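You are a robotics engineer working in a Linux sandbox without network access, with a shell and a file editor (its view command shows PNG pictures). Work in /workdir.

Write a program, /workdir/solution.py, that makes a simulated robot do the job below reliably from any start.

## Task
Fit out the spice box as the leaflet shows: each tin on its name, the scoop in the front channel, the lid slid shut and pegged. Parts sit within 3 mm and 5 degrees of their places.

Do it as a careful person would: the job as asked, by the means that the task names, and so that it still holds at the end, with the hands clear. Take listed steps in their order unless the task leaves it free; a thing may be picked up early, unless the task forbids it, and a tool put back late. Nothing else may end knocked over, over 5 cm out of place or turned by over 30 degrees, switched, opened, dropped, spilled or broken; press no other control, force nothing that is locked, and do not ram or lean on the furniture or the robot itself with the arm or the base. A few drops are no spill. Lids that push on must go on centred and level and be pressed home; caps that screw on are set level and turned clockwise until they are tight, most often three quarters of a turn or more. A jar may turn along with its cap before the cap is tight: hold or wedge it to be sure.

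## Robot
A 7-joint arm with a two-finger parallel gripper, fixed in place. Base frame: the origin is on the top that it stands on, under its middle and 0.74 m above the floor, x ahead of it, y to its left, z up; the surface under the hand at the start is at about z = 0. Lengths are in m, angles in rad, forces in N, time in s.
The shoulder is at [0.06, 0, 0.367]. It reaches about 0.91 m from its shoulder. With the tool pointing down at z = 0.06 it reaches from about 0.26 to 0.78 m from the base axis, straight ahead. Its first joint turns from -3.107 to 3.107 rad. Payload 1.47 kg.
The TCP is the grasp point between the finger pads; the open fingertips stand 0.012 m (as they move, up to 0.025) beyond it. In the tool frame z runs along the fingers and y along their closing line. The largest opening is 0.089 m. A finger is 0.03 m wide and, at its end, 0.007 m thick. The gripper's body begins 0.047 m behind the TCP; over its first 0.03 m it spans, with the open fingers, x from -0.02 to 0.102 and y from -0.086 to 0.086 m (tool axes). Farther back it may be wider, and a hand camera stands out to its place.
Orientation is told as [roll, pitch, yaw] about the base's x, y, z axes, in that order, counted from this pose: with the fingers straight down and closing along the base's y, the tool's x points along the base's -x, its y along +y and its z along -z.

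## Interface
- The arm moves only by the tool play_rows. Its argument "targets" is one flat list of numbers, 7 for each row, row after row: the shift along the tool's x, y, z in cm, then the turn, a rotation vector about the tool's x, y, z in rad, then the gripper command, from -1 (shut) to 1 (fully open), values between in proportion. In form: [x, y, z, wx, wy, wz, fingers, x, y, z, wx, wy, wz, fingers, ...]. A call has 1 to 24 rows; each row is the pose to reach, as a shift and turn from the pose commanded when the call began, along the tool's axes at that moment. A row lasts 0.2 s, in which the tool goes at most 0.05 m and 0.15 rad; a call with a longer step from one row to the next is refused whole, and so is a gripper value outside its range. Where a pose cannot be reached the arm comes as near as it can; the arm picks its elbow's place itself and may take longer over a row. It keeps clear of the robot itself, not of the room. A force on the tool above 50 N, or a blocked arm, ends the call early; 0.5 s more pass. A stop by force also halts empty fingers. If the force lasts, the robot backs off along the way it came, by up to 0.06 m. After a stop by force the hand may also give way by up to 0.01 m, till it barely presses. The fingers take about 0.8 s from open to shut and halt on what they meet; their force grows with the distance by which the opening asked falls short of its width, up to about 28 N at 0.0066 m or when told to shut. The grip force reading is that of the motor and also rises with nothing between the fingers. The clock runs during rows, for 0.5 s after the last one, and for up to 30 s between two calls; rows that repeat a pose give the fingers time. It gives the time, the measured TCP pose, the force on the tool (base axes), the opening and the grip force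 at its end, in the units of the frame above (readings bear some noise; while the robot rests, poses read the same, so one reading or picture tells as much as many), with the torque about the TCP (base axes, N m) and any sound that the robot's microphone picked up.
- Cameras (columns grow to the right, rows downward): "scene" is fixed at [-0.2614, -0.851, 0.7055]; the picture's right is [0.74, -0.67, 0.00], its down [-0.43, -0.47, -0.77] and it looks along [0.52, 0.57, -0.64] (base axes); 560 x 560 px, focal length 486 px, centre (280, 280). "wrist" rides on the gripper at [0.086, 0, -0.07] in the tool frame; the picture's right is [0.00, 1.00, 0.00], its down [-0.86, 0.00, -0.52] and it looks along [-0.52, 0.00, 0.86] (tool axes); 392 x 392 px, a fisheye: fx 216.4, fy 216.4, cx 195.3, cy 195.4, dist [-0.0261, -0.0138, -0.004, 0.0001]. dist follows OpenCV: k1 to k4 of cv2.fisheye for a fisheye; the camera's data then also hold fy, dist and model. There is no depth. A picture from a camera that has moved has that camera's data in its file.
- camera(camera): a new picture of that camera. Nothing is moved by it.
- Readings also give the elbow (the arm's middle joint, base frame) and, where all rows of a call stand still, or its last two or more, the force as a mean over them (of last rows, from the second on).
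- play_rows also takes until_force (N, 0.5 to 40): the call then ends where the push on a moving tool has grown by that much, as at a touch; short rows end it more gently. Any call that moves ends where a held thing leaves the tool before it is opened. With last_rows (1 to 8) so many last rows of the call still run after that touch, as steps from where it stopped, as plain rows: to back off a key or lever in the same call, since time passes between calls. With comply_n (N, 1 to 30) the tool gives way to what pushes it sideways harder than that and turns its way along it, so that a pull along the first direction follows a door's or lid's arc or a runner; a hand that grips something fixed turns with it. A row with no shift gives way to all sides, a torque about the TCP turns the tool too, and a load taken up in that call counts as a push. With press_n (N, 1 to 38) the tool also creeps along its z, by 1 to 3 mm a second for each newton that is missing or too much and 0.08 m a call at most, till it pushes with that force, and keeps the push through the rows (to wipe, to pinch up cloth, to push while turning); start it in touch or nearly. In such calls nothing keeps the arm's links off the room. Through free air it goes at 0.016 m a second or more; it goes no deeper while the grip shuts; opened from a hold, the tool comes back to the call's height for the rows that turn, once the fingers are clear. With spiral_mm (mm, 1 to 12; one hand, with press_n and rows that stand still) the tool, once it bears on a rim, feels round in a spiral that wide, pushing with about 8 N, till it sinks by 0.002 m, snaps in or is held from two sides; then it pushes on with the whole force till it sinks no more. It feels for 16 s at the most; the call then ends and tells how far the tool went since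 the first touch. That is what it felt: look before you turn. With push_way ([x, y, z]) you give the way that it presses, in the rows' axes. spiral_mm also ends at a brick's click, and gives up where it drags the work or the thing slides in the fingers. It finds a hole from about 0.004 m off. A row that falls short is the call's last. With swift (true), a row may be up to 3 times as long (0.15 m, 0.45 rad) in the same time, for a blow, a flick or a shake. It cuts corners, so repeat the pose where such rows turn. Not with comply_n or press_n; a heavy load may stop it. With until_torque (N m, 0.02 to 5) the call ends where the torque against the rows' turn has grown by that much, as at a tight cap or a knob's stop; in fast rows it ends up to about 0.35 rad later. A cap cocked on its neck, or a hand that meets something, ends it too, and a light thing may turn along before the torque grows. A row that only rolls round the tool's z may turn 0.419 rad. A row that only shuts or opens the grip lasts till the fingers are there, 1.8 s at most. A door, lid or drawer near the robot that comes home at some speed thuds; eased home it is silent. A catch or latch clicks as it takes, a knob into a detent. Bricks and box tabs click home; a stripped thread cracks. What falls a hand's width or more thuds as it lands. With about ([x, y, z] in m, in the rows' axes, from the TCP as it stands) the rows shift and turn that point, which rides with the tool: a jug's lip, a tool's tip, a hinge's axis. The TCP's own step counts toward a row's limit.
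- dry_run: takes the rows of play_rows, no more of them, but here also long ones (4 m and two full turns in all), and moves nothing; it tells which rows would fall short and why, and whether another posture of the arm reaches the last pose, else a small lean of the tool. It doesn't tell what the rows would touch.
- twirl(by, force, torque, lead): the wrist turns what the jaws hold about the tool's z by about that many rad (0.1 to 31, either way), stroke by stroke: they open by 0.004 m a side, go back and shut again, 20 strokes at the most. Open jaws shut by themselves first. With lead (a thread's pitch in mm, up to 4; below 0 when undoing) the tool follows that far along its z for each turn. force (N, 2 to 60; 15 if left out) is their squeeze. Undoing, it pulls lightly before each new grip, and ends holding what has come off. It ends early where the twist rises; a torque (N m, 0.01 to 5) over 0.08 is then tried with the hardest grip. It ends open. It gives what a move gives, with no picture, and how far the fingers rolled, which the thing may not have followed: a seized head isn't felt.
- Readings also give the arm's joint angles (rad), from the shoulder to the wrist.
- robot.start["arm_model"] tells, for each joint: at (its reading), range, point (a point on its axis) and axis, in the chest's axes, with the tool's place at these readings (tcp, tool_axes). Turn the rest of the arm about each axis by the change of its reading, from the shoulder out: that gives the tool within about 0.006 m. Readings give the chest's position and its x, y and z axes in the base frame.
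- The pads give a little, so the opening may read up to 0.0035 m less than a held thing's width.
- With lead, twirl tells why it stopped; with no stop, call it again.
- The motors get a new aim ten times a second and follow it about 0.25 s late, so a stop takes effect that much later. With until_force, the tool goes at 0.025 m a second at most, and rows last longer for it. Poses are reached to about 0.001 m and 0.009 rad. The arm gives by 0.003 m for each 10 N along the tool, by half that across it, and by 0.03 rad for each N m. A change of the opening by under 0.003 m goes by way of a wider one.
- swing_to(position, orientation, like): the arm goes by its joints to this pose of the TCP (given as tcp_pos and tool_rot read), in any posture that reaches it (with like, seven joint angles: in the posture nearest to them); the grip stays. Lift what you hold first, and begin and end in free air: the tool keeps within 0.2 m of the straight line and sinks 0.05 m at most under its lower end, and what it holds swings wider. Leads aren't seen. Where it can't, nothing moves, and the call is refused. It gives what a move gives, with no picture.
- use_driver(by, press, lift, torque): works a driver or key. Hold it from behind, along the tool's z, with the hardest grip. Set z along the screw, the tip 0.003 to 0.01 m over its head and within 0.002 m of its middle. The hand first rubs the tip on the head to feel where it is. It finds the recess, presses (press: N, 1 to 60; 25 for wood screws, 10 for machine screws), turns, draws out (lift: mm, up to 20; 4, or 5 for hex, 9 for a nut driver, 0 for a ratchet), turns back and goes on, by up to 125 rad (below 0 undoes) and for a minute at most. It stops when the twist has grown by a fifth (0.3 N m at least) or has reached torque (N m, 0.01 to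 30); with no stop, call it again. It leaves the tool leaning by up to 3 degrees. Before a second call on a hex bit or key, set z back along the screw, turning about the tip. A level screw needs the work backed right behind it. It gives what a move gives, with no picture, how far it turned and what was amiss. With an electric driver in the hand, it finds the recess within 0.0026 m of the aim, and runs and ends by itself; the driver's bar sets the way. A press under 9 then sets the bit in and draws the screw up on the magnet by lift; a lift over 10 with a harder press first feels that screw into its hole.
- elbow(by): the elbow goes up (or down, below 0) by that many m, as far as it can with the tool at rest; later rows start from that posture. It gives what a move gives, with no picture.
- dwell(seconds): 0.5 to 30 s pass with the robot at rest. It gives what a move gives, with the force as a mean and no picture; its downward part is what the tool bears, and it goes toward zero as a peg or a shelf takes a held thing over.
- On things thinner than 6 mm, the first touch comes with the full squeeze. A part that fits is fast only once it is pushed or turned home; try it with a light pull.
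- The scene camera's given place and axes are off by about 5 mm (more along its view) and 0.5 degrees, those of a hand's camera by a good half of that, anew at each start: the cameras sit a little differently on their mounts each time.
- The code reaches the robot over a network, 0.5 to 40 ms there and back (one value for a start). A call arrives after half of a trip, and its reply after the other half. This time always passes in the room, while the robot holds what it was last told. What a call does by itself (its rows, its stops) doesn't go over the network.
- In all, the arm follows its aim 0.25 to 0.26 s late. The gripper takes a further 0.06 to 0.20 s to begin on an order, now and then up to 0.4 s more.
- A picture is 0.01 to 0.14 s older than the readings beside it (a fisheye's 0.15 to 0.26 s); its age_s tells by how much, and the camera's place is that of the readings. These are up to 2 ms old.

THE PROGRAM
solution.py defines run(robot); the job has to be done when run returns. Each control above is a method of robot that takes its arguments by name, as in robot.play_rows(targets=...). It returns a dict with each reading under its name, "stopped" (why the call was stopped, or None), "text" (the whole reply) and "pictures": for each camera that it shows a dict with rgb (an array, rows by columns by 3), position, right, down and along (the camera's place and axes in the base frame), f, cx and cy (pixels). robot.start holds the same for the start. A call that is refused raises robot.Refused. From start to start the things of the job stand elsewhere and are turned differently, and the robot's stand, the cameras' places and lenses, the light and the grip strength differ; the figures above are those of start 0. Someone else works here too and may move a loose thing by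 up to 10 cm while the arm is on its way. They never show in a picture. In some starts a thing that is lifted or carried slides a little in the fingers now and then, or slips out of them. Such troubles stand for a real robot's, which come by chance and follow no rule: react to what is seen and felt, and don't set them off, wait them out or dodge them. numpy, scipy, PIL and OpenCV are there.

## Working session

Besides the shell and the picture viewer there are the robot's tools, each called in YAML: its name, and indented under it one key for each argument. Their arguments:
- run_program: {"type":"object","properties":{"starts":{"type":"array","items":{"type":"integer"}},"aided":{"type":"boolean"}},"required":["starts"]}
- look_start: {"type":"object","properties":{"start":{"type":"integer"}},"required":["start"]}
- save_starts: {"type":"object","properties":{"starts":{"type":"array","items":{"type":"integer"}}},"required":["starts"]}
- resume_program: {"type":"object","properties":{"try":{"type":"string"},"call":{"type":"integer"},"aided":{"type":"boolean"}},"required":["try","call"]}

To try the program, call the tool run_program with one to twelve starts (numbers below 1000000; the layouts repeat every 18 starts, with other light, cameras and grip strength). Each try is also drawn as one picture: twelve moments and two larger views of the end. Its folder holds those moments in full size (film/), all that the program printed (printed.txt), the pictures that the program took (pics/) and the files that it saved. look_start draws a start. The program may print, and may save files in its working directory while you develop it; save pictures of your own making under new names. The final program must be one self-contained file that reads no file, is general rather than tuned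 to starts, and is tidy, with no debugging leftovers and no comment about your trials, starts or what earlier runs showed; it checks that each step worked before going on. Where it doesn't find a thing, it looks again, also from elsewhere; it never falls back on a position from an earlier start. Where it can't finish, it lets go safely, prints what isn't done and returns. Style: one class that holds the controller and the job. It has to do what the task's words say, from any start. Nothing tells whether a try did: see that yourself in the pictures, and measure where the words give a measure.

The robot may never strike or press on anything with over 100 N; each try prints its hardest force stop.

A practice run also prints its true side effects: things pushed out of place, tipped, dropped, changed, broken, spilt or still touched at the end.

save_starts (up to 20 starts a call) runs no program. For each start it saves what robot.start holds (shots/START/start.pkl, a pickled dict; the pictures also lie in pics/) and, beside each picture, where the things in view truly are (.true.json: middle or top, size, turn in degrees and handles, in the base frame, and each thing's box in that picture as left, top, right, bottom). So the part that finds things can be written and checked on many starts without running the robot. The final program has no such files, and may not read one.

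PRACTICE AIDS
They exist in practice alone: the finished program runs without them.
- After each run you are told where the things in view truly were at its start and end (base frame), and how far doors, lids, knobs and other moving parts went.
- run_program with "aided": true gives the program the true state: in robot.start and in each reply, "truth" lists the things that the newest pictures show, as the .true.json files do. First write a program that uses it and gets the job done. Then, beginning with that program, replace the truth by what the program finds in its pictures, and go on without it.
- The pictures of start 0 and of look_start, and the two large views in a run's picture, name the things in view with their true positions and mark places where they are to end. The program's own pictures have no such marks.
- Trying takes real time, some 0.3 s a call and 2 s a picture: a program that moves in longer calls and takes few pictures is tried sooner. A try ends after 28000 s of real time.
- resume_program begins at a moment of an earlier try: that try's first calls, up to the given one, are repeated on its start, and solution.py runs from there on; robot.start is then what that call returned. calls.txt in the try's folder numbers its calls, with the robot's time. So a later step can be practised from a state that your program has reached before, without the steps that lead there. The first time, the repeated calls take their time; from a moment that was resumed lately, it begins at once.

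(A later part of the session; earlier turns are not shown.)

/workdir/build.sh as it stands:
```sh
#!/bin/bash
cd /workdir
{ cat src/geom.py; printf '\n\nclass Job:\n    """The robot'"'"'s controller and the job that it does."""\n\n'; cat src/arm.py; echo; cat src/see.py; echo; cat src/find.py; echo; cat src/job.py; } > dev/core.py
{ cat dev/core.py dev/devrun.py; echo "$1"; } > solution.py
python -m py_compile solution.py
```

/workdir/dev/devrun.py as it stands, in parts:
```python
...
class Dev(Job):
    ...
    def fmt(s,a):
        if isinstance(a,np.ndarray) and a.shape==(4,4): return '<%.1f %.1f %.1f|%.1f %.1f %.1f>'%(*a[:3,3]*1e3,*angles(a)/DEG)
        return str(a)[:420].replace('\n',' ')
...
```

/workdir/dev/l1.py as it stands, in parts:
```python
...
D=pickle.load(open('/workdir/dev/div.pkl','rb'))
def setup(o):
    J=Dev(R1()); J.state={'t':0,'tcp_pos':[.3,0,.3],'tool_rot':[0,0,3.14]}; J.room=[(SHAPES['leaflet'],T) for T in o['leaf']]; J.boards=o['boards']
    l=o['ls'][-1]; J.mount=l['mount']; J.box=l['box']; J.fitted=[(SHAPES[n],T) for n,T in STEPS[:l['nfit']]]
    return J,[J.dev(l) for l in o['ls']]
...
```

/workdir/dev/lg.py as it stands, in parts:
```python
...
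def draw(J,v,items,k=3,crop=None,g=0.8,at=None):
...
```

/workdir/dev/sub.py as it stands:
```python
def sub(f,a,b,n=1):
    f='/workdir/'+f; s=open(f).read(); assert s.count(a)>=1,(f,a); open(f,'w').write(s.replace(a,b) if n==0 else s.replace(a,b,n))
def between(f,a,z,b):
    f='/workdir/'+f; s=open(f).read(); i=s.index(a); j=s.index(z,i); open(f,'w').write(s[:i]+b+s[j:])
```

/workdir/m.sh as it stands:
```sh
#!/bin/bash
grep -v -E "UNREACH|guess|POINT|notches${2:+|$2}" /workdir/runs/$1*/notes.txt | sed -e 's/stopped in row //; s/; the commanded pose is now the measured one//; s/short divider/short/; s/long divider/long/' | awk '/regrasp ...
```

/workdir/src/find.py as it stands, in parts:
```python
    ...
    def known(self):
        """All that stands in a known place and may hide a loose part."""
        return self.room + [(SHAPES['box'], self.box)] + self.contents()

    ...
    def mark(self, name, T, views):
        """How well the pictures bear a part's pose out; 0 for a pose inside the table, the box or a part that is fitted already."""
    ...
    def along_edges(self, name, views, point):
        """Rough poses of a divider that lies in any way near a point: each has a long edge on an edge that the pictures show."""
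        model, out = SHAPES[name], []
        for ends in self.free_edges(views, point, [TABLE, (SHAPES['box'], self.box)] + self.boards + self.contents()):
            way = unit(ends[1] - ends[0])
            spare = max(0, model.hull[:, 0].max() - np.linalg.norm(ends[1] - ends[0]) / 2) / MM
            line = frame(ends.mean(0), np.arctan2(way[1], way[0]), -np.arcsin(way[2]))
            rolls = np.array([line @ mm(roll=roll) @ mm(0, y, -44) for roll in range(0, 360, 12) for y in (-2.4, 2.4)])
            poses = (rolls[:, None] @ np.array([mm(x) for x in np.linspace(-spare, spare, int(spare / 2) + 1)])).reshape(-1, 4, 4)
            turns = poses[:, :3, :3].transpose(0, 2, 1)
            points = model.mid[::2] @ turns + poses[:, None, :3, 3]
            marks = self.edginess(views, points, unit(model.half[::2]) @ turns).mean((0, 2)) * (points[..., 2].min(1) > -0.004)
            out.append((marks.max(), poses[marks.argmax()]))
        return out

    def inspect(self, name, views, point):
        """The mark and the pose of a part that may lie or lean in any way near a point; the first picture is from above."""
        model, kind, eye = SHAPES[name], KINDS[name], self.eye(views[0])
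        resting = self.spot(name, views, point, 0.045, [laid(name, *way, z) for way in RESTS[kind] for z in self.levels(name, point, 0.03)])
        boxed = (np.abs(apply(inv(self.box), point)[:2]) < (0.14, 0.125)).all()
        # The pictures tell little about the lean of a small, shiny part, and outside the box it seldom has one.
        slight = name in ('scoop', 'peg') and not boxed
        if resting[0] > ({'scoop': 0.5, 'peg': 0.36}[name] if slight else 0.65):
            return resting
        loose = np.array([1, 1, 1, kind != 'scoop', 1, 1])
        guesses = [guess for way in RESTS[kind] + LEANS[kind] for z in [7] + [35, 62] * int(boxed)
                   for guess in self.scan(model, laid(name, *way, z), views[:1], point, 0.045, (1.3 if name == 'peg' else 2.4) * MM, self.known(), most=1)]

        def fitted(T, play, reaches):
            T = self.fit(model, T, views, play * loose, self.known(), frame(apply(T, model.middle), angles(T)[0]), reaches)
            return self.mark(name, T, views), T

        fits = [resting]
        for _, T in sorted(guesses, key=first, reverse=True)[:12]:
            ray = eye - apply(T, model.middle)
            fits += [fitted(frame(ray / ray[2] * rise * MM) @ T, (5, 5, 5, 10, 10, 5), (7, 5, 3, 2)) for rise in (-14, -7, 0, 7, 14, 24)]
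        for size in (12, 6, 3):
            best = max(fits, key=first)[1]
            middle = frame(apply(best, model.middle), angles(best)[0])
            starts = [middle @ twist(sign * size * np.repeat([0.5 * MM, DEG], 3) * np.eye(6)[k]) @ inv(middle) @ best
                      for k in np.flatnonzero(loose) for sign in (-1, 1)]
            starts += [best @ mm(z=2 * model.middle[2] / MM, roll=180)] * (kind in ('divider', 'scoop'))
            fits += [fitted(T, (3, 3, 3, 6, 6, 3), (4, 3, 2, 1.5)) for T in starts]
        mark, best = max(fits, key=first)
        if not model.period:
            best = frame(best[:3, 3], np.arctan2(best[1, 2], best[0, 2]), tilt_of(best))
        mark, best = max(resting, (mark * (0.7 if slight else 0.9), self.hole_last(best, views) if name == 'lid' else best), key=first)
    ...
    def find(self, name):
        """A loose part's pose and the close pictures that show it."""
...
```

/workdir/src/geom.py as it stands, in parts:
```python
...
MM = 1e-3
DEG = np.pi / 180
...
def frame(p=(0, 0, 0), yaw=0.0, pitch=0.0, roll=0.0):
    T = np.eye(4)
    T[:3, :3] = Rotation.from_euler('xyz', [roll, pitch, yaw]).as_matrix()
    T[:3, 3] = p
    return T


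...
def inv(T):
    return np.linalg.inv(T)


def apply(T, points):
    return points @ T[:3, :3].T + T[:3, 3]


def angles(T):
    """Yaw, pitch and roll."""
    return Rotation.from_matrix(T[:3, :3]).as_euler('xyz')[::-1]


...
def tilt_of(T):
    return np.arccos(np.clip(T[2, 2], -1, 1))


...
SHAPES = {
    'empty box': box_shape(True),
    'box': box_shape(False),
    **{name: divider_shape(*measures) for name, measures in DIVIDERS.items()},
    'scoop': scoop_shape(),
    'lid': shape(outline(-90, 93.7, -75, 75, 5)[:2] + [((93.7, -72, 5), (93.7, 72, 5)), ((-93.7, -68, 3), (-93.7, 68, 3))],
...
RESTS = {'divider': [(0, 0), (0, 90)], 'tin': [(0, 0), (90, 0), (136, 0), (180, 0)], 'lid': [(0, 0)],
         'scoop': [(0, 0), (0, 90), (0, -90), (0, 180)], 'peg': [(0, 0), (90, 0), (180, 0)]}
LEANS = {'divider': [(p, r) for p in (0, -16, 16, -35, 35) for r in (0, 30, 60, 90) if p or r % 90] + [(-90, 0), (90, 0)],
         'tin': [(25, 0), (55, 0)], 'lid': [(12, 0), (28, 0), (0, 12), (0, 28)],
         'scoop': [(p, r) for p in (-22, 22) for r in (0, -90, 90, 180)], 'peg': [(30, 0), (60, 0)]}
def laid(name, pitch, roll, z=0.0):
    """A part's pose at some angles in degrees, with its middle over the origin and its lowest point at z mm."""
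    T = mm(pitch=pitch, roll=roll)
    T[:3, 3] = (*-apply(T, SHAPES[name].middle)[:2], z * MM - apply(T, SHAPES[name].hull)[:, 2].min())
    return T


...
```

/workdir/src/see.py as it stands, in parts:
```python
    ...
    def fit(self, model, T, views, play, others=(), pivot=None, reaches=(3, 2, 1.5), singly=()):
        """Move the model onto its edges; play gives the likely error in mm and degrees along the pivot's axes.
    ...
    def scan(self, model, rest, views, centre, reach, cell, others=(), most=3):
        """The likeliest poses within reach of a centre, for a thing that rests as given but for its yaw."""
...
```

```bash
cd /workdir && sed -n 361,700p src/job.py
```

```text
            pose, views = self.find(name)
        raise Trouble(f'the {name} could not be turned the right way up')

    # ------------------------------------------------------------- the fitting

    def feel_down(self, seat, depth, step):
        """Lower the held part to within a depth of its seat; where it catches, try a few steps to each side."""
        ring_out = [(0, 1), (0, -1), (1, 0), (-1, 0), (1, 1), (-1, -1), (-1, 1), (1, -1), (0, 2), (0, -2), (2, 0), (-2, 0)]
        aim, lowest = seat, 1.0
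        while True:
            self.touch(self.hand_for(frame((0, 0, depth - 0.004 if depth > 0.02 else -0.005)) @ aim), 1.2, 0.002)
            left = self.depth_left(seat)
            self.note('down', self.held, inv(seat) @ self.held_pose())
            if left < depth:
                return aim
            if left < lowest - 0.002:
                lowest, centre, nudges = left, aim, list(ring_out)
            if not nudges:
                raise Trouble(f'the {self.held} does not go in')
            aim = mm(*step * seat[:2, :2] @ nudges.pop(0)) @ centre
            self.move(frame((0, 0, 0.0025)) @ self.hand)
            self.settle(self.hand_for(frame((0, 0, left + 0.0025)) @ aim))

    def gauge(self, name, seat):
        """Feel how a divider sits in the fingers, against the low wall and the high wall that it goes between."""
        way, reach, low, gap = {'long divider': ((-1, 0, 0), 82.3, 58, 0.75), 'short divider': ((0, 1, 0), 54, 54, 0.55)}[name]
        way = np.array(way, float)

        def at(shift, z):
            return self.hand_for(mm(*way * shift + (0, 0, z - 10)) @ seat)

        def correct(change):
            self.carried = inv(self.hand) @ self.box @ change @ self.held_pose()

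        def drop(shift, z):
            """How much lower than thought the divider hangs where it comes down on a wall's top."""
            self.move(at(shift, 10 + self.depth_left(seat) / MM), step=0.01)
            if not self.touch(at(shift, z - 15), 1.0, 0.002):
                raise Trouble(f"the {name} did not meet the box's wall")
            return 10 + self.depth_left(seat) / MM - z

        for _ in range(3):
            back = drop(-10, low)
            if abs(back) < 1.2:
                break
            self.move(frame((0, 0, 0.03)) @ self.hand, step=0.01)
            front = drop(7, 69)
            middle = frame(self.held_pose()[:3, 3])
            correct(mm(z=-(front + back) / 2) @ middle @ twist(np.r_[0, 0, 0, np.cross((0, 0, 1), way) * (front - back) / (2 * reach - 8)]) @ inv(middle))
            self.note('gauge', round(back, 1), round(front, 1))
            self.move(at(7, 82), step=0.01)
        self.move(at(-10, low + 3))
        if not self.touch(at(8, low + 3), 0.7, 0.001):
            raise Trouble(f"the {name} did not meet the box's wall")
        shift = gap - (self.held_pose() - seat)[:3, 3] @ way / MM
        self.note('wall', round(back, 1), round(shift, 1))
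        correct(mm(*way * shift))
        self.settle(at(0, low + 3))

    def slot_in(self, name, seat):
        """Put a divider down between its ribs."""
        for aside in (0, 0.8, -0.8):
            self.line_up(mm(z=85) @ seat)
            self.gauge(name, seat @ mm(y=aside))
            aim = self.feel_down(seat @ mm(y=aside), 0.0455 if name == 'long divider' else 0.042, 0.7)
            for force in (3, 6, 10):
                self.touch(self.hand_for(mm(z=-3) @ aim), force)
                self.note('home', inv(seat) @ self.held_pose())
                if self.depth_left(seat) < 0.002:
                    return self.let_go()
            self.move(frame((0, 0, 0.085 - self.depth_left(seat))) @ self.hand, step=0.008)
        raise Trouble(f'the {name} does not go down')

    def set_down(self, aim):
        """Shift a part that stands near its seat right over it, and let it go."""
        self.move(mm(z=1.2) @ self.hand)
        self.settle(self.hand_for(frame((0, 0, self.depth_left(aim))) @ aim), 0.3 * MM)
        self.touch(mm(z=-3) @ self.hand, 1.2, 0.001)
        self.let_go()

    def lower_in(self, name, seat):
        """Lower a tin or the scoop into the box until it stands."""
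        self.line_up(mm(z=75 if name in TINS else 48) @ seat)
        self.settle(self.hand_for(mm(z=54 if name in TINS else 26) @ seat), 0.6 * MM)
        aim = self.feel_down(seat, 0.008, 1.5 if name in TINS else 0.8)
        if np.abs((self.held_pose() - aim)[:2, 3]).max() > 0.6 * MM:
            self.set_down(aim)
        else:
            self.let_go()

    def in_groove(self):
        """Whether the hand holds the lid with its nose in the box."""
        x, y, z = self.held_pose()[:3, 3]
        return self.held == 'lid' and -0.005 < x < RUN_UP - 0.005 and abs(y) < 0.008 and 0.05 < z < 0.066

    def start_lid(self, seat):
        """Bring the lid in between the side walls with its nose dipped, let the low wall lift it level, and push it into the groove."""
        def at(out, up):
            return frame((out, 0, up * MM)) @ seat

        for up in (4.5, 7, 2.5, 4.5):
            self.move(frame((0, 0, max(0, 0.015 - self.depth_left(seat)))) @ self.hand, step=0.008)
            self.line_up(at(RUN_UP, 16))
            knob, nose = apply(self.carried, MM * np.array([(0, 0, 20), (-90, 0, 0)]))
            dip = frame(knob, pitch=np.copysign(3.5 * DEG, nose[0])) @ frame(-knob)
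            self.settle(self.hand_for(at(RUN_UP, up + 5.5)) @ dip)
            self.touch(self.hand_for(at(0.172, up + 5.5)) @ dip, 8, 0.002)
            self.note('porch', inv(seat) @ self.held_pose(), self.state['ft_force'])
            if self.held_pose()[0, 3] - seat[0, 3] < 0.178:
                self.move(self.hand_for(at(0.172, 0)) @ dip, step=0.002)
                self.gripped = self.carried = inv(dip) @ self.carried
                self.touch(self.hand_for(at(0.135, 0.3)), 8, 0.002)
                view, level = self.look(), self.carried
                self.check_hold(view)
                runs = self.lid_runs(view)
                self.note('entered', runs, inv(seat) @ self.held_pose(), self.state['ft_force'])
                if runs and self.held_pose()[0, 3] - seat[0, 3] < 0.15 and turn_of(self.held_pose()) < 4.5 * DEG:
                    self.carried = level
                    return
            self.back_out()
        raise Trouble('the lid does not enter its groove')

    def lid_runs(self, view):
        """Track the box; False if the lid shoves it instead of sliding in it."""
        before = self.box
        self.track_box(view)
        return self.box[:3, 0] @ self.state['ft_force'] < 5.5 and np.linalg.norm((self.box - before)[:3, 3]) < 0.006

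    def back_out(self):
        """Draw the lid out of its groove."""
        self.touch(self.box @ frame((RUN_UP + 0.004 - self.held_pose()[0, 3], 0, 0)) @ inv(self.box) @ self.hand, 14, 0.004)

    def slide_lid(self, seat):
        """Slide the lid home by stages, each checked by eye and by feel."""
        if not self.in_groove():
            self.start_lid(seat)
        for _ in range(6):
            out = self.held_pose()[0, 3] - seat[0, 3]
            goal = -0.003 if out < 0.03 else max(out - 0.062, 0.015)
            step = frame((goal - out, -self.held_pose()[1, 3], 0))
            self.touch(self.box @ step @ inv(self.box) @ self.hand, 6 if goal > 0 else 12, 0.004)
            runs = self.lid_runs(self.look())
            self.note('slide', runs, inv(seat) @ self.held_pose(), self.box, self.state['ft_force'])
            if goal < 0 and self.held_pose()[0, 3] - seat[0, 3] < 0.002:
                return self.let_go()
            if not runs and goal > 0:
                break
        raise Trouble('the lid jams in its groove')

    def push_peg(self, seat):
        """Feel the peg's height on the lid, then put it through the lid into the box's hole."""
        self.line_up(mm(-10, 0, 50) @ seat)
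        if not self.touch(self.hand_for(mm(-10, 0, 12) @ seat), 1.0, 0.002):
            raise Trouble('the peg did not meet the lid')
        self.carried = inv(self.hand) @ frame((0, 0, 0.02 - self.depth_left(seat))) @ self.hand @ self.carried
        self.move(self.hand_for(mm(-10, 0, 23) @ seat))
        self.settle(self.hand_for(mm(z=23) @ seat), 0.3 * MM)
        aim = self.feel_down(seat, 0.017, 1.2)
        for force in (3, 8, 15):
            self.touch(self.hand_for(mm(z=-2) @ aim), force, 0.002)
            self.note('peg', inv(seat) @ self.held_pose(), self.state['ft_force'])
            if self.depth_left(seat) < 0.002:
                break
        if self.depth_left(seat) > 0.008:
            raise Trouble('the peg does not go in')
        self.let_go()

    def press(self, point, force, shift=(0, 0, 0)):
        """Press the shut fingertips on a point of the box's frame and drag them by a shift; returns how much higher than the point they bore."""
        stands = [self.box @ frame(point, yaw) @ mm(z=finger_reach(0)) for yaw in (0, np.pi)]
        goal = min(stands, key=lambda T: self.strain(T) + 0.1 * turn_of(inv(self.hand) @ T))
        self.opening = 0.0
        self.travel(goal @ mm(z=45))
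        self.settle(goal @ mm(z=12))
        self.touch(goal @ mm(z=-3), force, 0.002)
        high = (self.hand - goal)[2, 3]
        self.note('press', round(high / MM, 1), np.round(np.array(shift) / MM, 1), self.state['ft_force'])
        if np.any(shift) and high < 0.004:
            end = frame(self.box[:3, :3] @ shift) @ self.hand
            self.play([self.hand] * 4 + self.route([end], step=0.0015)[:18] + [end] * 2, press_n=force)
        self.move(self.hand @ mm(z=50), step=0.012)
        return high

    def seated(self, name, place):
        """Look at a part's place; how far the part lies from it in the box's frame, or None if it is not there."""
        model = SHAPES[name]
        self.fitted.append((model, place))
        try:
            for _ in range(2):
                view = self.look_at(apply(self.box @ place, model.middle), angles(self.hand)[0], 0.19 if name in ('lid', 'long divider') else 0.15, 8)
                if self.see_box(view):
                    break
        finally:
            self.fitted.pop()
        others = [(SHAPES['box'], self.box)] + self.contents()
        if name == 'scoop':
            fits = [self.fit(model, self.greyest(self.box @ place, view), [view], (0.2, 0.2, 0.2, 0, 0, 2), others, reaches=(2, 1.5))]
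        else:
            fits = [self.fit(model, self.box @ mm(x) @ place, [view], (2, 2, 0.5, 0, 0, 2 * bool(model.period)), others, reaches=(4, 3, 2, 1.5))
                    for x in ((0, 4, 8) if name == 'lid' else (0,))]
        (edges, paints), T = max(((self.support(model, T, [view], others), T) for T in fits), key=lambda f: f[0][0])
        self.note('seated', name, round(edges, 2), round(paints, 2), inv(self.box @ place) @ T)
        return (inv(self.box) @ T - place)[:3, 3] * (1, 1, 0) if (edges > 0.55 if name in DIVIDERS else min(edges, paints) > 0.35) else None

    def make_good(self, name, place, seat):
        """Check that a part is in its place, and bring it there if it is a little off."""
        if name == 'peg':
            if abs(self.press(apply(place, np.array([0, 0, 36 * MM])), 8) + 0.001) > 0.003:
                raise Trouble('the peg is not home')
            return
        for tries_left in (2, 1, 0):
            off = self.seated(name, place)
            if off is None:
                raise Trouble(f'the {name} is not in its place')
            if 'divider' in name or np.linalg.norm(off) < (0.0018 if tries_left else 0.0028):
                return
            if tries_left and name == 'scoop':
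                self.press(apply(place, MM * np.array([-25, 1, 12])) + (off[0], 1.5 * max(0, off[1]), 0), 4, -1.35 * off)
            elif tries_left:
                self.take(name, self.box @ frame(off) @ seat, grip(self.grasp.T, *JAWS[name][1:]))
                (self.slide_lid if name == 'lid' else self.set_down)(seat)
        raise Trouble(f'the {name} does not stay in its place')

    def make_room(self):
        """If the robot's plate or column is in the way of the lid's run-up, slide the box round until it is not."""
        rim = MM * np.array([p for p in lattice(np.linspace(-96, 96, 13), np.linspace(-81, 81, 11), [0]) if abs(p[0]) > 95 or abs(p[1]) > 80])

        def room(T):
            start = T @ frame((RUN_UP + 0.002, 0, 0))
            return min(plate_gap(apply(start, rim * (0.98, 0.93, 1))), radius(start[:3, 3]) - 0.18)

        for _ in range(3):
            if room(self.box) > 0.006:
                return
            middle, yaw = self.box[:3, 3], angles(self.box)[0]
            gap = self.free_table([self.look_at(middle, bearing(middle) + turn * DEG, 0.3, 5) for turn in (90, 180, 270)] + self.overview, 'box')
            shifts = lattice(np.arange(-0.12, 0.121, 0.01), np.arange(-0.12, 0.121, 0.01), np.arange(-120, 121, 6) * DEG)
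            for dx, dy, turn in sorted(shifts, key=lambda s: np.hypot(s[0], s[1]) + 0.1 * abs(s[2])):
                way = [frame(middle + np.array([dx, dy, 0]) * min(1, 2 * s), yaw + turn * s * s) for s in np.linspace(1, 0.125, 8)][::-1]
                if room(way[-1]) > 0.022 and all(gap(apply(T, rim)).min() > 0.006 and plate_gap(apply(T, rim)) > 0.004 for T in way):
                    break
            else:
                raise Trouble('there is no room to slide the lid in')
            grips = [mm(-3.5, y, 78, turn) for y in (-76, 76) for turn in (0, 180)]
            grip = min(grips, key=lambda g: max(self.strain(T @ g) for T in [self.box] + way) + 20 * max(0, 0.09 - plate_gap((self.box @ g)[None, :3, 3])))
            self.note('room', way[-1], grip)
            self.opening = 0.02
            self.travel(self.box @ grip @ mm(z=60))
            before = self.box
            if not self.see_box(self.look()) or np.linalg.norm((self.box - before)[:3, 3]) > 0.005:
                continue
            self.settle(self.box @ grip @ mm(z=22))
            if not self.touch(self.box @ grip, 5):
                self.fingers(0)
                for T in way:
                    self.move(T @ grip, step=0.008)
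                self.box = way[-1]
                self.fingers(0.02)
            self.move(self.hand @ mm(z=50), step=0.015)
            self.see_box(self.look_at(self.box[:3, 3], angles(self.hand)[0], 0.2))
            self.note('moved', self.box)

    def fit_part(self, name, place):
        if name == 'lid':
            self.make_room()
        seat = self.fetch(name, place)
        if name == 'lid':
            self.slide_lid(seat)
        elif name == 'peg':
            self.push_peg(seat)
        elif 'divider' in name:
            self.slot_in(name, seat)
        else:
            self.lower_in(name, seat)
        self.make_good(name, place, seat)
        self.fitted.append((SHAPES[name], place))
        self.last_seen, self.blocked = None, []

    def recover(self, place):
        """Draw the hand back, empty it, and see where the box is now."""
        if self.held and self.in_groove():
            self.back_out()
        if not self.held and self.opening == 0 and self.state['width'] > 0.002:
            self.fingers(min(self.state['width'] + 0.006, OPEN))
        if not self.held:
            self.go(self.hand @ mm(z=30), step=0.012)
        self.go(frame((0, 0, max(0.0, self.clear_height(self.hand) - self.hand[2, 3]))) @ self.hand, step=0.012)
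        if self.held:
            self.set_aside(self.held, place)
        if self.box is not None:
            self.see_box(self.look_at(self.box[:3, 3], angles(self.hand)[0], 0.22, 5))

    def prepare(self):
        views = self.survey()
        self.find_box(views)
        self.find_walls(views)
        self.take_stock(views)
        self.make_room()

    def persist(self, action, place=None, tries=8):
        """Do one step, starting it afresh after a mishap; True once it has worked."""
        for _ in range(tries):
            try:
                action()
                return True
            except (Trouble, self.robot.Refused) as trouble:
                print(f'Mishap: {trouble}.')
                self.note('TROUBLE', trouble)
            for _ in range(2):
                try:
                    self.recover(place)
                    break
                except (Trouble, self.robot.Refused) as trouble:
                    print(f'Mishap: {trouble}.')
                    self.note('TROUBLE', trouble)
        return False

    def run(self):
        if self.fitted or self.persist(self.prepare):
            for name, place in STEPS[len(self.fitted):]:
                self.checkpoint()
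                if not self.persist(lambda: self.fit_part(name, place), place):
                    break
        with suppress(Trouble, self.robot.Refused):
            if self.held:
                self.touch(frame((0, 0, -self.hand[2, 3])) @ self.hand, 2, 0.005)
                self.let_go(self.grasp.wide)
            self.go(frame((0, 0, 0.08)) @ self.hand)
        left = [name for name, _ in STEPS[len(self.fitted):]]
        print('Not done: ' + ', '.join(left) + '.' if left else 'The spice box is fitted out, shut and pegged.')
```

```bash
cd /workdir && cat dev/devrun.py dev/exp5.py dev/l0.py dev/l1.py dev/lg.py dev/g1.py dev/sub.py dev/fin.py
```

```text
import pickle, traceback, os, warnings
warnings.filterwarnings('ignore',message='Gimbal')
class Proxy:
    def __init__(s,r): s._r=r; s.n=0; s.start=r.start; s.Refused=r.Refused
    def __getattr__(s,k):
        f=getattr(s._r,k)
        def g(**a):
            s.n+=1; r=f(**a)
            if k=='dry_run': s.dry=(len(a['targets'])//7,r['text'])
            return r
        return g
class Dev(Job):
    def __init__(s,robot):
        super().__init__(Proxy(robot)); s.log=[]; s.lines=[]; s.points={}; s.lost=0
    def fmt(s,a):
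        if isinstance(a,np.ndarray) and a.shape==(4,4): return '<%.1f %.1f %.1f|%.1f %.1f %.1f>'%(*a[:3,3]*1e3,*angles(a)/DEG)
        return str(a)[:420].replace('\n',' ')
    def note(s,*a):
        if a[0] in ('grip','laid','STOP','hook') and tilt_of(s.hand)>0.3: a=a+('q',np.round(s.state['joint angles'],1))
        s.lines.append('%4.0f c%d v%d '%(s.state['t'],s.robot.n,len(s.log)-1)+' '.join(s.fmt(x) for x in a))
        if a[0]=='TROUBLE':
            s.checkpoint(); s.lost+=1
            if s.lost>=GIVE_UP: raise KeyboardInterrupt
    def checkpoint(s):
        s.points[s.robot.n]=dict({k:getattr(s,k) for k in 'opening mount box boards emptied held gripped carried last_seen grasp ceiling standing'.split()},
            leaf=[T for _,T in s.room[:1]],nfit=len(s.fitted),over=[v.src for v in s.overview])
        s.points[s.robot.n].update(clipped=[(n,T) for m,T in s.clips for n in CLIPS if CLIPS[n] is m],emptied=list(s.emptied),parked=list(s.parked),blocked=list(s.blocked))
        s.note('POINT',len(s.fitted))
        if len(s.fitted)>=STOP_AT: raise KeyboardInterrupt
    def restore(s,run,call):
        P=pickle.load(open(f'/workdir/runs/{run}/points.pkl','rb'))[call]
        for k,v in P.items():
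            if hasattr(s,k): setattr(s,k,v)
        s.room=[(SHAPES['leaflet'],T) for T in P['leaf']]; s.fitted=[(SHAPES[n],T) for n,T in STEPS[:P['nfit']]]
        s.clips=[(CLIPS[n],T) for n,T in P.get('clipped',CLIPPED)]
        s.overview=[s.dev(l) for l in P['over']]; s.robot.n=call; s.find_walls(s.overview[:4]); s.find_boards(s.overview[:4])
        s.emptied=[np.r_[p[:2],0] for p in s.emptied]
        if not isinstance(s.boards[0],tuple): s.boards=[(slab(125,130,9),frame(b*(1,1,0),angles(s.box)[0])) for b in s.boards]
    def dev(s,l):
        v=s.develop(l['pic'],l['hand'],l['width']); v.src=l; return v
    def play(s,poses,**o):
        try: return super().play(poses,**o)
        finally:
            st=s.state['stopped']
            if st and 'changed by as much' not in st: s.note('STOP',st,s.hand)
            for k,v in s.state.items():
                if 'sound' in k or 'heard' in k: s.note('SOUND',v)
    def reachable(s,goals,opening):
        s.robot.dry=None; ok=super().reachable(goals,opening)
        if not ok: s.note('UNREACH',goals[-2],s.robot.dry)
        return ok
    def look(s):
        s.state=s.robot.dwell(seconds=0.6); r=s.robot.camera(camera='wrist'); pic=r['pictures']['wrist']
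        s.log.append(dict(pic=pic,hand=s.hand,width=s.state['width'],q=s.state['joint angles'],truth=r.get('truth'),held=s.held,carried=s.carried,gripped=s.gripped,box=s.box,mount=s.mount,nfit=len(s.fitted),t=s.state['t']))
        if s.held and r.get('truth'):
            ts=[t for t in r['truth'] if s.held in t['name'] and (s.held!='lid' or 'peg' not in t['name'])]
            if ts:
                t=min(ts,key=lambda t:np.linalg.norm(np.array(t['centre'])-s.hand[:3,3])); E=s.hand@s.gripped
                c=apply(E,np.array([0,0,t['size'][2]/2]))
                s.note('truth',np.round(s.hand[:3,:3].T@(np.array(t['centre'])-c)*1e3,1),'tilt',t['tilt'],'exp %.0f'%(tilt_of(E)/DEG),'w %.1f'%(s.state['width']*1e3))
        return s.dev(s.log[-1])
CLIPPED=[]; GIVE_UP=5; STOP_AT=99; RESUME=None
def run(robot):
    J=Dev(robot)
    try:
        if RESUME:
            J.restore(*RESUME)
            if J.held or J.last_seen is not None or J.hand[2,3]<0.11: J.recover(STEPS[len(J.fitted)][1])
        J.run()
    except KeyboardInterrupt: pass
    except Exception as e:
        J.lines.append(traceback.format_exc()); print('EXC',repr(e)[:200])
    print('fitted',len(J.fitted))
    open('notes.txt','w').write('\n'.join(J.lines)+'\n'); pickle.dump(J.log,open('log.pkl','wb')); pickle.dump(J.points,open('points.pkl','wb'))

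class Dropper(Dev):
    plan={}; left=None
    def drop(s,poses=()):
        rows=s.rows(list(poses)+[poses[-1] if len(poses) else s.hand]*2)
        for j in range(max(0,len(poses)-1),len(poses)+2): rows[7*j+6]=2*(s.state['width']+0.012)/OPEN-1
        s.left=None; s.state=s.robot.play_rows(targets=rows); s.note('DROP',s.held,s.hand)
        s.state=s.robot.play_rows(targets=s.rows([s.hand]*3)); s.play([s.hand]*2)
    def play(s,poses,**o):
        if s.held and s.left is not None and not o:
            if s.left<len(poses): s.drop(poses[:s.left+1])
            s.left=max(0,s.left-len(poses))
        return super().play(poses,**o)
    def line_up(s,pose):
        mode=s.plan.pop(len(s.fitted),None)
        if mode=='way':
            g=s.hand_for(pose); n=len(s.route([g],s.clear_height(g),0.028,0.09)); s.left=int(s.rng.integers(2,max(3,n-1)))
        if mode:
            g=s.hand_for(mm(*s.rng.normal(0,(20,20,0,12)))@pose@mm(z=25)); s.travel(g); s.drop()
        super().line_up(pose)
    def find(s,name):
        T,views=super().find(name); ts=[t for v in views for t in v.src['truth'] or [] if name in t['name'] and 'board' not in t['name'] and (name!='lid' or 'peg' not in t['name'])]
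        if ts:
            c=apply(T,SHAPES[name].middle); t=min(ts,key=lambda t:np.linalg.norm(t['centre']-c))
            if len(views)>1 or np.linalg.norm(t['centre']-c)>0.004: s.note('FOUND',np.round((t['centre']-c)*1e3,1),'tilt %d/%.0f'%(t['tilt'],tilt_of(T)/DEG),'inbox',np.round(apply(inv(s.box),np.array(t['centre']))*1e3))
        return T,views
def run(robot):
    J=Dropper(robot); J.rng=np.random.default_rng(int(robot.start['pictures']['scene']['rgb'].astype(int).sum())+SEED)
    J.plan={k:J.rng.choice(['way','box'],p=[1-PBOX,PBOX]) for k in DROPS if J.rng.random()<PDROP}
    J.note('PLAN',J.plan)
    try:
        if RESUME:
            J.restore(*RESUME); J.plan={k:v for k,v in J.plan.items() if k>len(J.fitted)}
            if J.held or J.last_seen is not None or J.hand[2,3]<0.11: J.recover(STEPS[len(J.fitted)][1])
        J.run()
    except KeyboardInterrupt: pass
    except Exception as e:
        J.lines.append(traceback.format_exc()); print('EXC',repr(e)[:200])
    print('fitted',len(J.fitted))
    open('notes.txt','w').write('\n'.join(J.lines)+'\n'); pickle.dump(J.log,open('log.pkl','wb')); pickle.dump(J.points,open('points.pkl','wb'))
SEED=1; PBOX=0.6; PDROP=1; DROPS=range(11)
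# collect the three-view inspections of dividers, with the truth
exec(open('/workdir/dev/d1.py').read().split("if __name__=='__main__':\n for d")[0])
out=[]
for d in sorted(glob.glob('/workdir/runs/03[89]_*')+glob.glob('/workdir/runs/04*_*')):
    N=open(d+'/notes.txt').read(); L=None; seen=[]
    for m in re.finditer(r'v(\d+) inspect (long divider|short divider) ([\d.]+) <(.*?)>',N):
        if L is None: L=pickle.load(open(d+'/log.pkl','rb')); J=light(d)
        i=int(m.group(1)); name=m.group(2); ls=L[i-2:i+1]; vs=[J.dev(l) for l in ls]; J.mount=L[i]['mount']
        if not L[i]['truth']: continue
        # the point that was looked at
        H=ls[0]['hand']; p=(H@mm(-86+12,0,0))[:3,3]*(1,1,0)
        fitted=[apply(L[i]['box']@T,SHAPES[n].middle) for n,T in STEPS[:L[i]['nfit']]]
        ts=[t for l in ls for t in l['truth'] if name in t['name'] and all(np.linalg.norm(t['centre']-f)>0.005 for f in fitted)]
        if not ts: continue
        t=min(ts,key=lambda t:np.linalg.norm((t['centre']-p)[:2])); far=np.linalg.norm((t['centre']-p)[:2])
        a=[float(x) for x in m.group(4).replace('|',' ').split()]; T=mm(*a); err=np.linalg.norm(apply(T,SHAPES[name].middle)-t['centre'])
        key=tuple(t['centre'])
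        if far<0.09 and seen.count(key)<3:
            seen.append(key); out.append(dict(run=d,i=i,name=name,ls=ls,p=p,t=t,old=(float(m.group(3)),err),leaf=J.room,boards=J.boards))
            print(d[-11:],i,name[:5],'far %.0f'%(far*1e3),t['centre'],t['tilt'],'old %s err %.0f'%(m.group(3),err*1e3))
for o in out:
    o['leaf']=[T for _,T in o['leaf']]
pickle.dump(out,open('/workdir/dev/div.pkl','wb')); print(len(out))
exec(open('/workdir/dev/d1.py').read().split("if __name__=='__main__':\n for d")[0])
D=pickle.load(open('/workdir/dev/div.pkl','rb'))
def setup(o):
    J=Dev(R1()); J.state={'t':0,'tcp_pos':[.3,0,.3],'tool_rot':[0,0,3.14]}; J.room=[(SHAPES['leaflet'],T) for T in o['leaf']]; J.boards=o['boards']
    l=o['ls'][-1]; J.mount=l['mount']; J.box=l['box']; J.fitted=[(SHAPES[n],T) for n,T in STEPS[:l['nfit']]]
    return J,[J.dev(l) for l in o['ls']]
if __name__=='__main__':
  for k,o in enumerate(D):
    J,vs=setup(o); t0=time.time(); model=SHAPES[o['name']]
    G=J.along_edges(o['name'],vs,o['p']+(0,0,.04)); t1=time.time()
    err=[np.linalg.norm(apply(T,model.middle)-o['t']['centre'])*1e3 for _,T in G]
    order=np.argsort([-g[0] for g in G]); good=[r for r,j in enumerate(order) if err[j]<7]
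    print(k,o['run'][-11:],o['i'],o['t']['tilt'],'%.1fs'%(t1-t0),'n',len(G),'ranks',good[:5],'edge ranks',[j for j in range(len(G)) if err[j]<7][:4],' '.join('%.2f/%.0f'%(G[j][0],err[j]) for j in order[:4]))
import sys; sys.path.insert(0,'/workdir/dev')
import pickle
from vis import grid, gam
exec(open('/workdir/dev/core.py').read())
class R0: start={}
def loadrun(d):
    L=pickle.load(open(f'/workdir/runs/{d}/log.pkl','rb')); J=Job(R0())
    return J,L
def view(J,L,i):
    l=L[i]; J.mount=L[min(i+1,len(L)-1)]['mount']; return J.develop(l['pic'],l['hand'],l['width'])
def tpose(t): return frame([*t['centre'][:2],t['foot_top_z'][0]],np.radians(t['yaw']))
def fmt(a): return '<%.1f %.1f %.1f|%.1f %.1f %.1f>'%(*a[:3,3]*1e3,*angles(a)/DEG)
def draw(J,v,items,k=3,crop=None,g=0.8,at=None):
    im=gam(cv2.resize(v.rgb[:,:,::-1],None,fx=k,fy=k,interpolation=cv2.INTER_CUBIC).clip(0,255),g).copy()
    for m,T in items:
        mid,half=J.edges(m,apply(inv(T),J.eye(v))); ok=J.in_sight(v,apply(T,mid))
        for p,o in zip((J.project(v,apply(T,mid))+.5)*k-.5,ok): cv2.circle(im,(int(p[0]*8),int(p[1]*8)),8,(0,255,0) if o else (0,0,255),-1,cv2.LINE_AA,3)
    if crop:
        c=((J.project(v,apply(items[0][1],items[0][0].mid)).mean(0) if at is None else np.array(at))*k).astype(int); im=cv2.copyMakeBorder(im,*[2000]*4,0); im=im[c[1]+2000-crop:c[1]+2000+crop,c[0]+2000-crop:c[0]+2000+crop]
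    return im
exec(open('/workdir/dev/lg.py').read())
exec(open('/workdir/dev/devrun.py').read())
import time
class R1: start={}; Refused=Exception
def restored(run,call):
    J=Dev(R1()); J.state={'t':0,'tcp_pos':[.3,0,.3],'tool_rot':[0,0,3.14]}; J.restore(run,call); return J
if __name__=='__main__':
  for run in sys.argv[1:]:
    P=pickle.load(open(f'/workdir/runs/{run}/points.pkl','rb')); call=min(c for c in P if P[c]['nfit']==11)
    J=restored(run,call); t=time.time()
    J.guesses('peg',J.overview,[T[:3,3] for _,T in J.boards],.3,4,False); print(run,time.time()-t); print('\n'.join(J.lines))
def sub(f,a,b,n=1):
    f='/workdir/'+f; s=open(f).read(); assert s.count(a)>=1,(f,a); open(f,'w').write(s.replace(a,b) if n==0 else s.replace(a,b,n))
def between(f,a,z,b):
    f='/workdir/'+f; s=open(f).read(); i=s.index(a); j=s.index(z,i); open(f,'w').write(s[:i]+b+s[j:])
# final truth of each part in the true box frame, from the last pictures that showed it
exec(open('/workdir/dev/lg.py').read())
import glob,re
for d in sorted(glob.glob(f'/workdir/runs/{sys.argv[1]}_*'),key=lambda d:int(d.split('start')[-1])):
    L=pickle.load(open(d+'/log.pkl','rb')); last={}
    for l in L:
        T={t['name']:t for t in l['truth'] or []}
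        if 'spice box' not in T: continue
        b=T['spice box']; B=frame([*b['centre'][:2],0],np.radians(b['yaw']))
        if turn_of(inv(B)@l['box'] if l['box'] is not None else np.eye(4))>2: B=B@mm(yaw=180)
        for t in l['truth']:
            for k,(n,P) in enumerate(STEPS):
                if n in t['name'] and not (n=='lid' and 'peg' in t['name']) and 'board' not in t['name'] and l['nfit']>=k and not l['held']==n:
                    e=(apply(inv(B),np.array(t['centre']))-P[:3,3])[:2]*1e3
                    if np.hypot(*e)<20:
                        y=np.degrees(np.radians(t['yaw'])-angles(B@P)[0]); per=180 if 'divider' in n else 360
                        last[k]='%s(%.0f,%.0f|%.0f%s)'%(n[:3],*e,(y+per/2)%per-per/2,' T%d'%t['tilt'] if t['tilt']>1 else '')
    N=open(d+'/notes.txt').read()
    print(d.split('/')[-1],'t',int(L[-1]['t']),' '.join(last.get(k,'-') for k in range(11)).replace('-0','0'))
    for line in N.split('\n'):
        if re.search('TROUBLE|STOP|SOUND|unwound|Traceback|Error|park|hook',line): print('     ',line[:150])
```

```bash
cd /workdir && cat dev/d1.py | head -20; cat > dev/l2.py <<'EOF'
exec(open('/workdir/dev/l1.py').read().rsplit("if __name__",1)[0])
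ks=[int(a) for a in sys.argv[1:]] or range(len(D))
for k in ks:
    o=D[k]; J,vs=setup(o); t0=time.time(); model=SHAPES[o['name']]
    m,T=J.inspect(o['name'],vs,o['p']+(0,0,.0))
    err=np.linalg.norm(apply(T,model.middle)-o['t']['centre'])*1e3
    print(k,o['run'][-11:],o['name'][:5],'tilt',o['t']['tilt'],'%.0f'%(tilt_of(T)/DEG),'%.1fs'%(time.time()-t0),'mark %.2f err %.0f'%(m,err),'old %.2f %.0f'%(o['old'][0],o['old'][1]*1e3),'' if err<4 else '<<<',flush=True)
EOF
python - <<'EOF'
exec(open('/workdir/dev/sub.py').read())
between('src/find.py',"        loose = np.array([1, 1, 1, kind != 'scoop', 1, 1])","        for size in (12, 6, 3):",'''        loose = np.array([1, 1, 1, kind != 'scoop', 1, 1])
        guesses = [guess for way in RESTS[kind] + LEANS[kind] for z in [7] + [35, 62] * int(boxed)
                   for guess in self.scan(model, laid(name, *way, z), views[:1], point, 0.045, (1.3 if name == 'peg' else 2.4) * MM, self.known(), most=1)]

        def fitted(T, play, reaches):
            T = self.fit(model, T, views, play * loose, self.known(), frame(apply(T, model.middle), angles(T)[0]), reaches)
            return self.mark(name, T, views), T

        fits = [resting]
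        if kind == 'divider':
            fits += [fitted(T, (3, 3, 3, 6, 6, 3), (4, 3, 2, 1.5)) for T in self.along_edges(name, views, point)]
        for _, T in sorted(guesses, key=first, reverse=True)[:12] if max(map(first, fits)) < 0.6 else ():
            ray = eye - apply(T, model.middle)
            fits += [fitted(frame(ray / ray[2] * rise * MM) @ T, (5, 5, 5, 10, 10, 5), (7, 5, 3, 2)) for rise in (-14, -7, 0, 7, 14, 24)]
''')
sub('src/find.py',"            out.append((marks.max(), poses[marks.argmax()]))\n","            out.append(poses[marks.argmax()])\n")
EOF
./build.sh; (python dev/l2.py $(seq 0 2 39) > /tmp/a.txt &  python dev/l2.py $(seq 1 2 39) > /tmp/b.txt; wait); cat /tmp/a.txt /tmp/b.txt | sort -n
```

```text
exec(open('/workdir/dev/g1.py').read().rsplit('if __name__',1)[0])
import glob,re
def stretch(J,model,T,views):
    xs,hits=[],[]
    for view in views:
        mid, found, _, weight = J.trace(view, model, T, 1.5, J.known())
        hits += list(np.minimum(1, 2 * weight) * (np.linalg.norm(found - J.project(view, apply(T, mid)), axis=1) < 0.8)); xs+=list(mid[:,0])
    xs,hits=np.array(xs),np.array(hits)
    near=np.abs(xs[:,None]-xs)<0.012
    return ((near@hits+0.5)/(near.sum(1)+1)).min() if len(xs) else 0
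def light(d):
    P=pickle.load(open(d+'/points.pkl','rb')); p=P[min(P)]
    J=Dev(R1()); J.state={'t':0,'tcp_pos':[.3,0,.3],'tool_rot':[0,0,3.14]}; J.room=[(SHAPES['leaflet'],T) for T in p['leaf']]; J.boards=p['boards']; return J
if __name__=='__main__':
 for d in sorted(glob.glob('/workdir/runs/03[18]_*')):
    L=pickle.load(open(d+'/log.pkl','rb')); N=open(d+'/notes.txt').read()
    m=re.search(r'v(\d+) spot long divider ([\d.]+)',N)
    if not m: continue
    J=light(d); i=int(m.group(1)); l=L[i]; v=J.dev(l); J.mount=l['mount']; J.box=l['box']
    if not l['truth']: continue
Still running in the background as job /tmp/bash_jobs.1000/7c3f5bc0b5a0 (pid 9299).
```

```bash
cd /workdir && cat /tmp/a.txt /tmp/b.txt | sort -n; ./m.sh 039_start15 | tail -32 | head -24
```

```text
0 038_start48 long  tilt 90 91 40.1s mark 0.47 err 1 old 0.51 1 
1 038_start50 long  tilt 118 118 68.6s mark 0.49 err 1 old 0.56 1 
2 038_start50 long  tilt 180 180 64.7s mark 0.56 err 7 old 0.56 5 <<<
3 /039_start1 short tilt 106 106 24.6s mark 0.57 err 1 old 0.57 1 
4 /039_start1 short tilt 90 90 24.0s mark 0.57 err 1 old 0.57 1 
5 /039_start1 short tilt 90 88 24.7s mark 0.65 err 1 old 0.54 1 
6 /039_start1 short tilt 90 90 23.7s mark 0.52 err 1 old 0.58 1 
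7 039_start10 short tilt 90 89 37.9s mark 0.53 err 1 old 0.53 1 
8 039_start10 short tilt 90 90 29.0s mark 0.54 err 1 old 0.14 52 
9 039_start10 short tilt 90 89 27.3s mark 0.74 err 1 old 0.17 87 
10 039_start10 short tilt 90 90 32.6s mark 0.53 err 1 old 0.53 1 
11 039_start10 short tilt 90 90 33.0s mark 0.44 err 1 old 0.15 20 
12 039_start10 short tilt 90 90 31.4s mark 0.52 err 1 old 0.52 1 
13 039_start10 short tilt 0 3 15.7s mark 0.57 err 2 old 0.57 2 
14 039_start10 short tilt 90 157 28.2s mark 0.78 err 109 old 0.52 1 <<<
15 039_start10 short tilt 0 0 15.1s mark 0.63 err 1 old 0.63 1 
16 039_start11 long  tilt 25 25 45.5s mark 0.62 err 2 old 0.26 58 
17 039_start11 long  tilt 25 25 45.6s mark 0.65 err 2 old 0.16 55 
18 039_start11 long  tilt 25 47 51.3s mark 0.50 err 124 old 0.21 60 <<<
19 039_start15 long  tilt 24 24 52.3s mark 0.43 err 1 old 0.43 1 
20 039_start15 long  tilt 24 24 56.2s mark 0.63 err 1 old 0.63 1 
21 /039_start3 long  tilt 80 83 34.5s mark 0.58 err 1 old 0.57 1 
22 /039_start3 short tilt 21 21 30.6s mark 0.63 err 1 old 0.63 1 
23 /039_start4 short tilt 93 94 22.9s mark 0.53 err 2 old 0.53 2 
24 /039_start4 short tilt 0 0 15.3s mark 0.61 err 2 old 0.61 2 
25 /039_start4 short tilt 90 89 30.5s mark 0.57 err 2 old 0.57 2 
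26 /039_start4 short tilt 0 1 16.0s mark 0.60 err 2 old 0.60 2 
27 039_start43 long  tilt 23 23 46.7s mark 0.63 err 1 old 0.25 13 
28 039_start43 long  tilt 23 23 58.0s mark 0.50 err 1 old 0.11 67 
29 039_start43 long  tilt 23 23 53.7s mark 0.52 err 1 old 0.52 1 
 366 c195 v28 down long <-0.5 1.1 47.2|0.0 -0.1 0.1>
 376 c204 v28 down long <-0.9 -0.5 47.5|0.0 -0.1 0.1>
 379 c208 v28 down long <0.8 -0.6 50.3|0.0 0.2 -0.3>
 390 c218 v28 down long <-1.2 0.5 47.5|-0.1 -0.2 0.1>
 396 c223 v28 down long <0.9 0.7 41.2|-0.2 -0.1 0.3>
 398 c225 v28 home <1.0 -0.5 38.1|-0.2 -0.1 0.2>
 402 c227 v28 home <1.5 0.4 -0.1|0.0 -0.3 -0.0>
 410 c235 v29 seated long 0.75 0.53 <-0.5 -0.2 0.1|0.0 0.0 0.0>
 419 c239 v30 spot short 0.65 <421.4 26.6 10.0|88.5 0.0 0.0>
 419 c240 v30 take short 0.0 <420.8 4.6 60.0|-91.5 0.0 0.0>
 422 c244 v31 spot short 0.68 <421.4 26.8 10.0|88.5 0.0 0.0>
 436 c251 v31 grip short 0.005 <0.3 -0.4 0.2|-0.2 0.1 -0.0> False
 443 c256 v31 DROP short <367.5 143.5 154.5|-151.2 -0.1 0.0>
 446 c258 v31 TROUBLE the short slipped out of the fingers
 467 c277 v36 spot short 0.13 <362.8 183.1 0.0|78.0 0.0 0.0>
 467 c277 v36 inspect short 0.15 <364.0 182.2 3.1|78.3 1.4 5.0>
 505 c287 v39 spot short 0.82 <404.7 262.4 2.4|95.7 0.0 90.0>
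 505 c287 v39 FOUND [0.4 0.4 0.6] tilt 90/90 inbox [-52. 126.   3.]
 529 c298 v39 hook <439.2 192.7 26.0|-80.0 0.0 0.0> <440.0 192.9 25.8|-79.9 0.1 0.1>
 558 c314 v43 spot short 0.77 <395.1 310.3 2.4|100.3 0.0 90.0>
 558 c314 v43 FOUND [0.3 0.8 0.6] tilt 90/90 inbox [-99. 105.   3.]
 558 c314 v43 regrasp 7.8 <35.4 21.5 22.0|170.0 0.0 90.0> 0.044 0.056 #1
 586 c327 v43 grip short 0.0443 <-0.2 0.0 3.1|-0.3 -0.1 -0.1> True
 590 c332 v43 park 5.8 10.0 <292.9 133.6 53.3|77.5 -78.0 90.0> <310.7 112.6 93.8|-102.5 67.9 0.0>
```

```bash
cd /workdir && cat /tmp/a.txt /tmp/b.txt | sort -n | tail -10; cat > dev/l3.py <<'EOF'
exec(open('/workdir/dev/l1.py').read().rsplit("if __name__",1)[0])
ims=[]
for k in map(int,sys.argv[1:]):
    o=D[k]; J,vs=setup(o); model=SHAPES[o['name']]
    import cProfile,pstats
    pr=cProfile.Profile(); pr.enable(); m,T=J.inspect(o['name'],vs,o['p']); pr.disable()
    print(k,m,fmt(inv(J.box)@T),o['t']['centre'],o['p'],apply(T,model.middle))
    ims+=[draw(J,v,[(model,T)],k=2,crop=220) for v in vs]
pstats.Stats(pr).sort_stats('tottime').print_stats(8)
cv2.imwrite('/workdir/v/a.png',np.vstack([np.hstack(ims[i:i+3]) for i in range(0,len(ims),3)]))
EOF
python dev/l3.py 14 18 | cut -c1-170 | grep -v '^$'
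```

```text
30 039_start43 long  tilt 85 85 56.8s mark 0.43 err 1 old 0.42 1 
31 039_start43 long  tilt 85 85 49.5s mark 0.60 err 1 old 0.14 85 
32 039_start43 long  tilt 85 84 59.0s mark 0.51 err 2 old 0.51 2 
33 039_start43 long  tilt 0 1 28.8s mark 0.67 err 1 old 0.68 1 
34 039_start43 short tilt 0 1 24.8s mark 0.48 err 1 old 0.24 12 
35 039_start43 short tilt 0 0 26.4s mark 0.55 err 1 old 0.54 1 
36 039_start43 short tilt 90 90 35.6s mark 0.46 err 1 old 0.19 42 
37 039_start43 short tilt 90 70 35.9s mark 0.26 err 65 old 0.22 37 <<<
38 039_start43 short tilt 90 126 35.3s mark 0.27 err 130 old 0.26 39 <<<
39 039_start44 short tilt 89 88 31.5s mark 0.59 err 2 old 0.59 2 
14 0.7750561769670303 <31.0 -89.5 50.2|1.2 -2.3 157.6> [0.313, -0.174, 0.057] [ 0.32347215 -0.1900127   0.        ] [ 0.2070016  -0.17770178  0.02983908]
18 0.5047872 <-3.0 -99.0 41.4|0.8 -1.2 -47.3> [0.35, 0.243, 0.064] [0.35246742 0.22917129 0.        ] [0.22702321 0.22847052 0.05633188]
         11070593 function calls in 60.842 seconds
   Ordered by: internal time
   List reduced from 244 to 8 due to restriction <8>
   ncalls  tottime  percall  cumtime  percall filename:lineno(function)
       70   14.161    0.202   35.786    0.511 <string>:752(scan)
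   706977   13.192    0.000   13.192    0.000 {method 'reduce' of 'numpy.ufunc' objects}
    50345    6.627    0.000   17.785    0.000 <string>:613(hidden)
    64346    3.666    0.000    7.946    0.000 <string>:600(project)
    10554    3.210    0.000    3.210    0.000 {remap}
   222570    2.787    0.000    2.787    0.000 <string>:66(apply)
     3963    1.424    0.000   12.450    0.003 <string>:671(trace)
```

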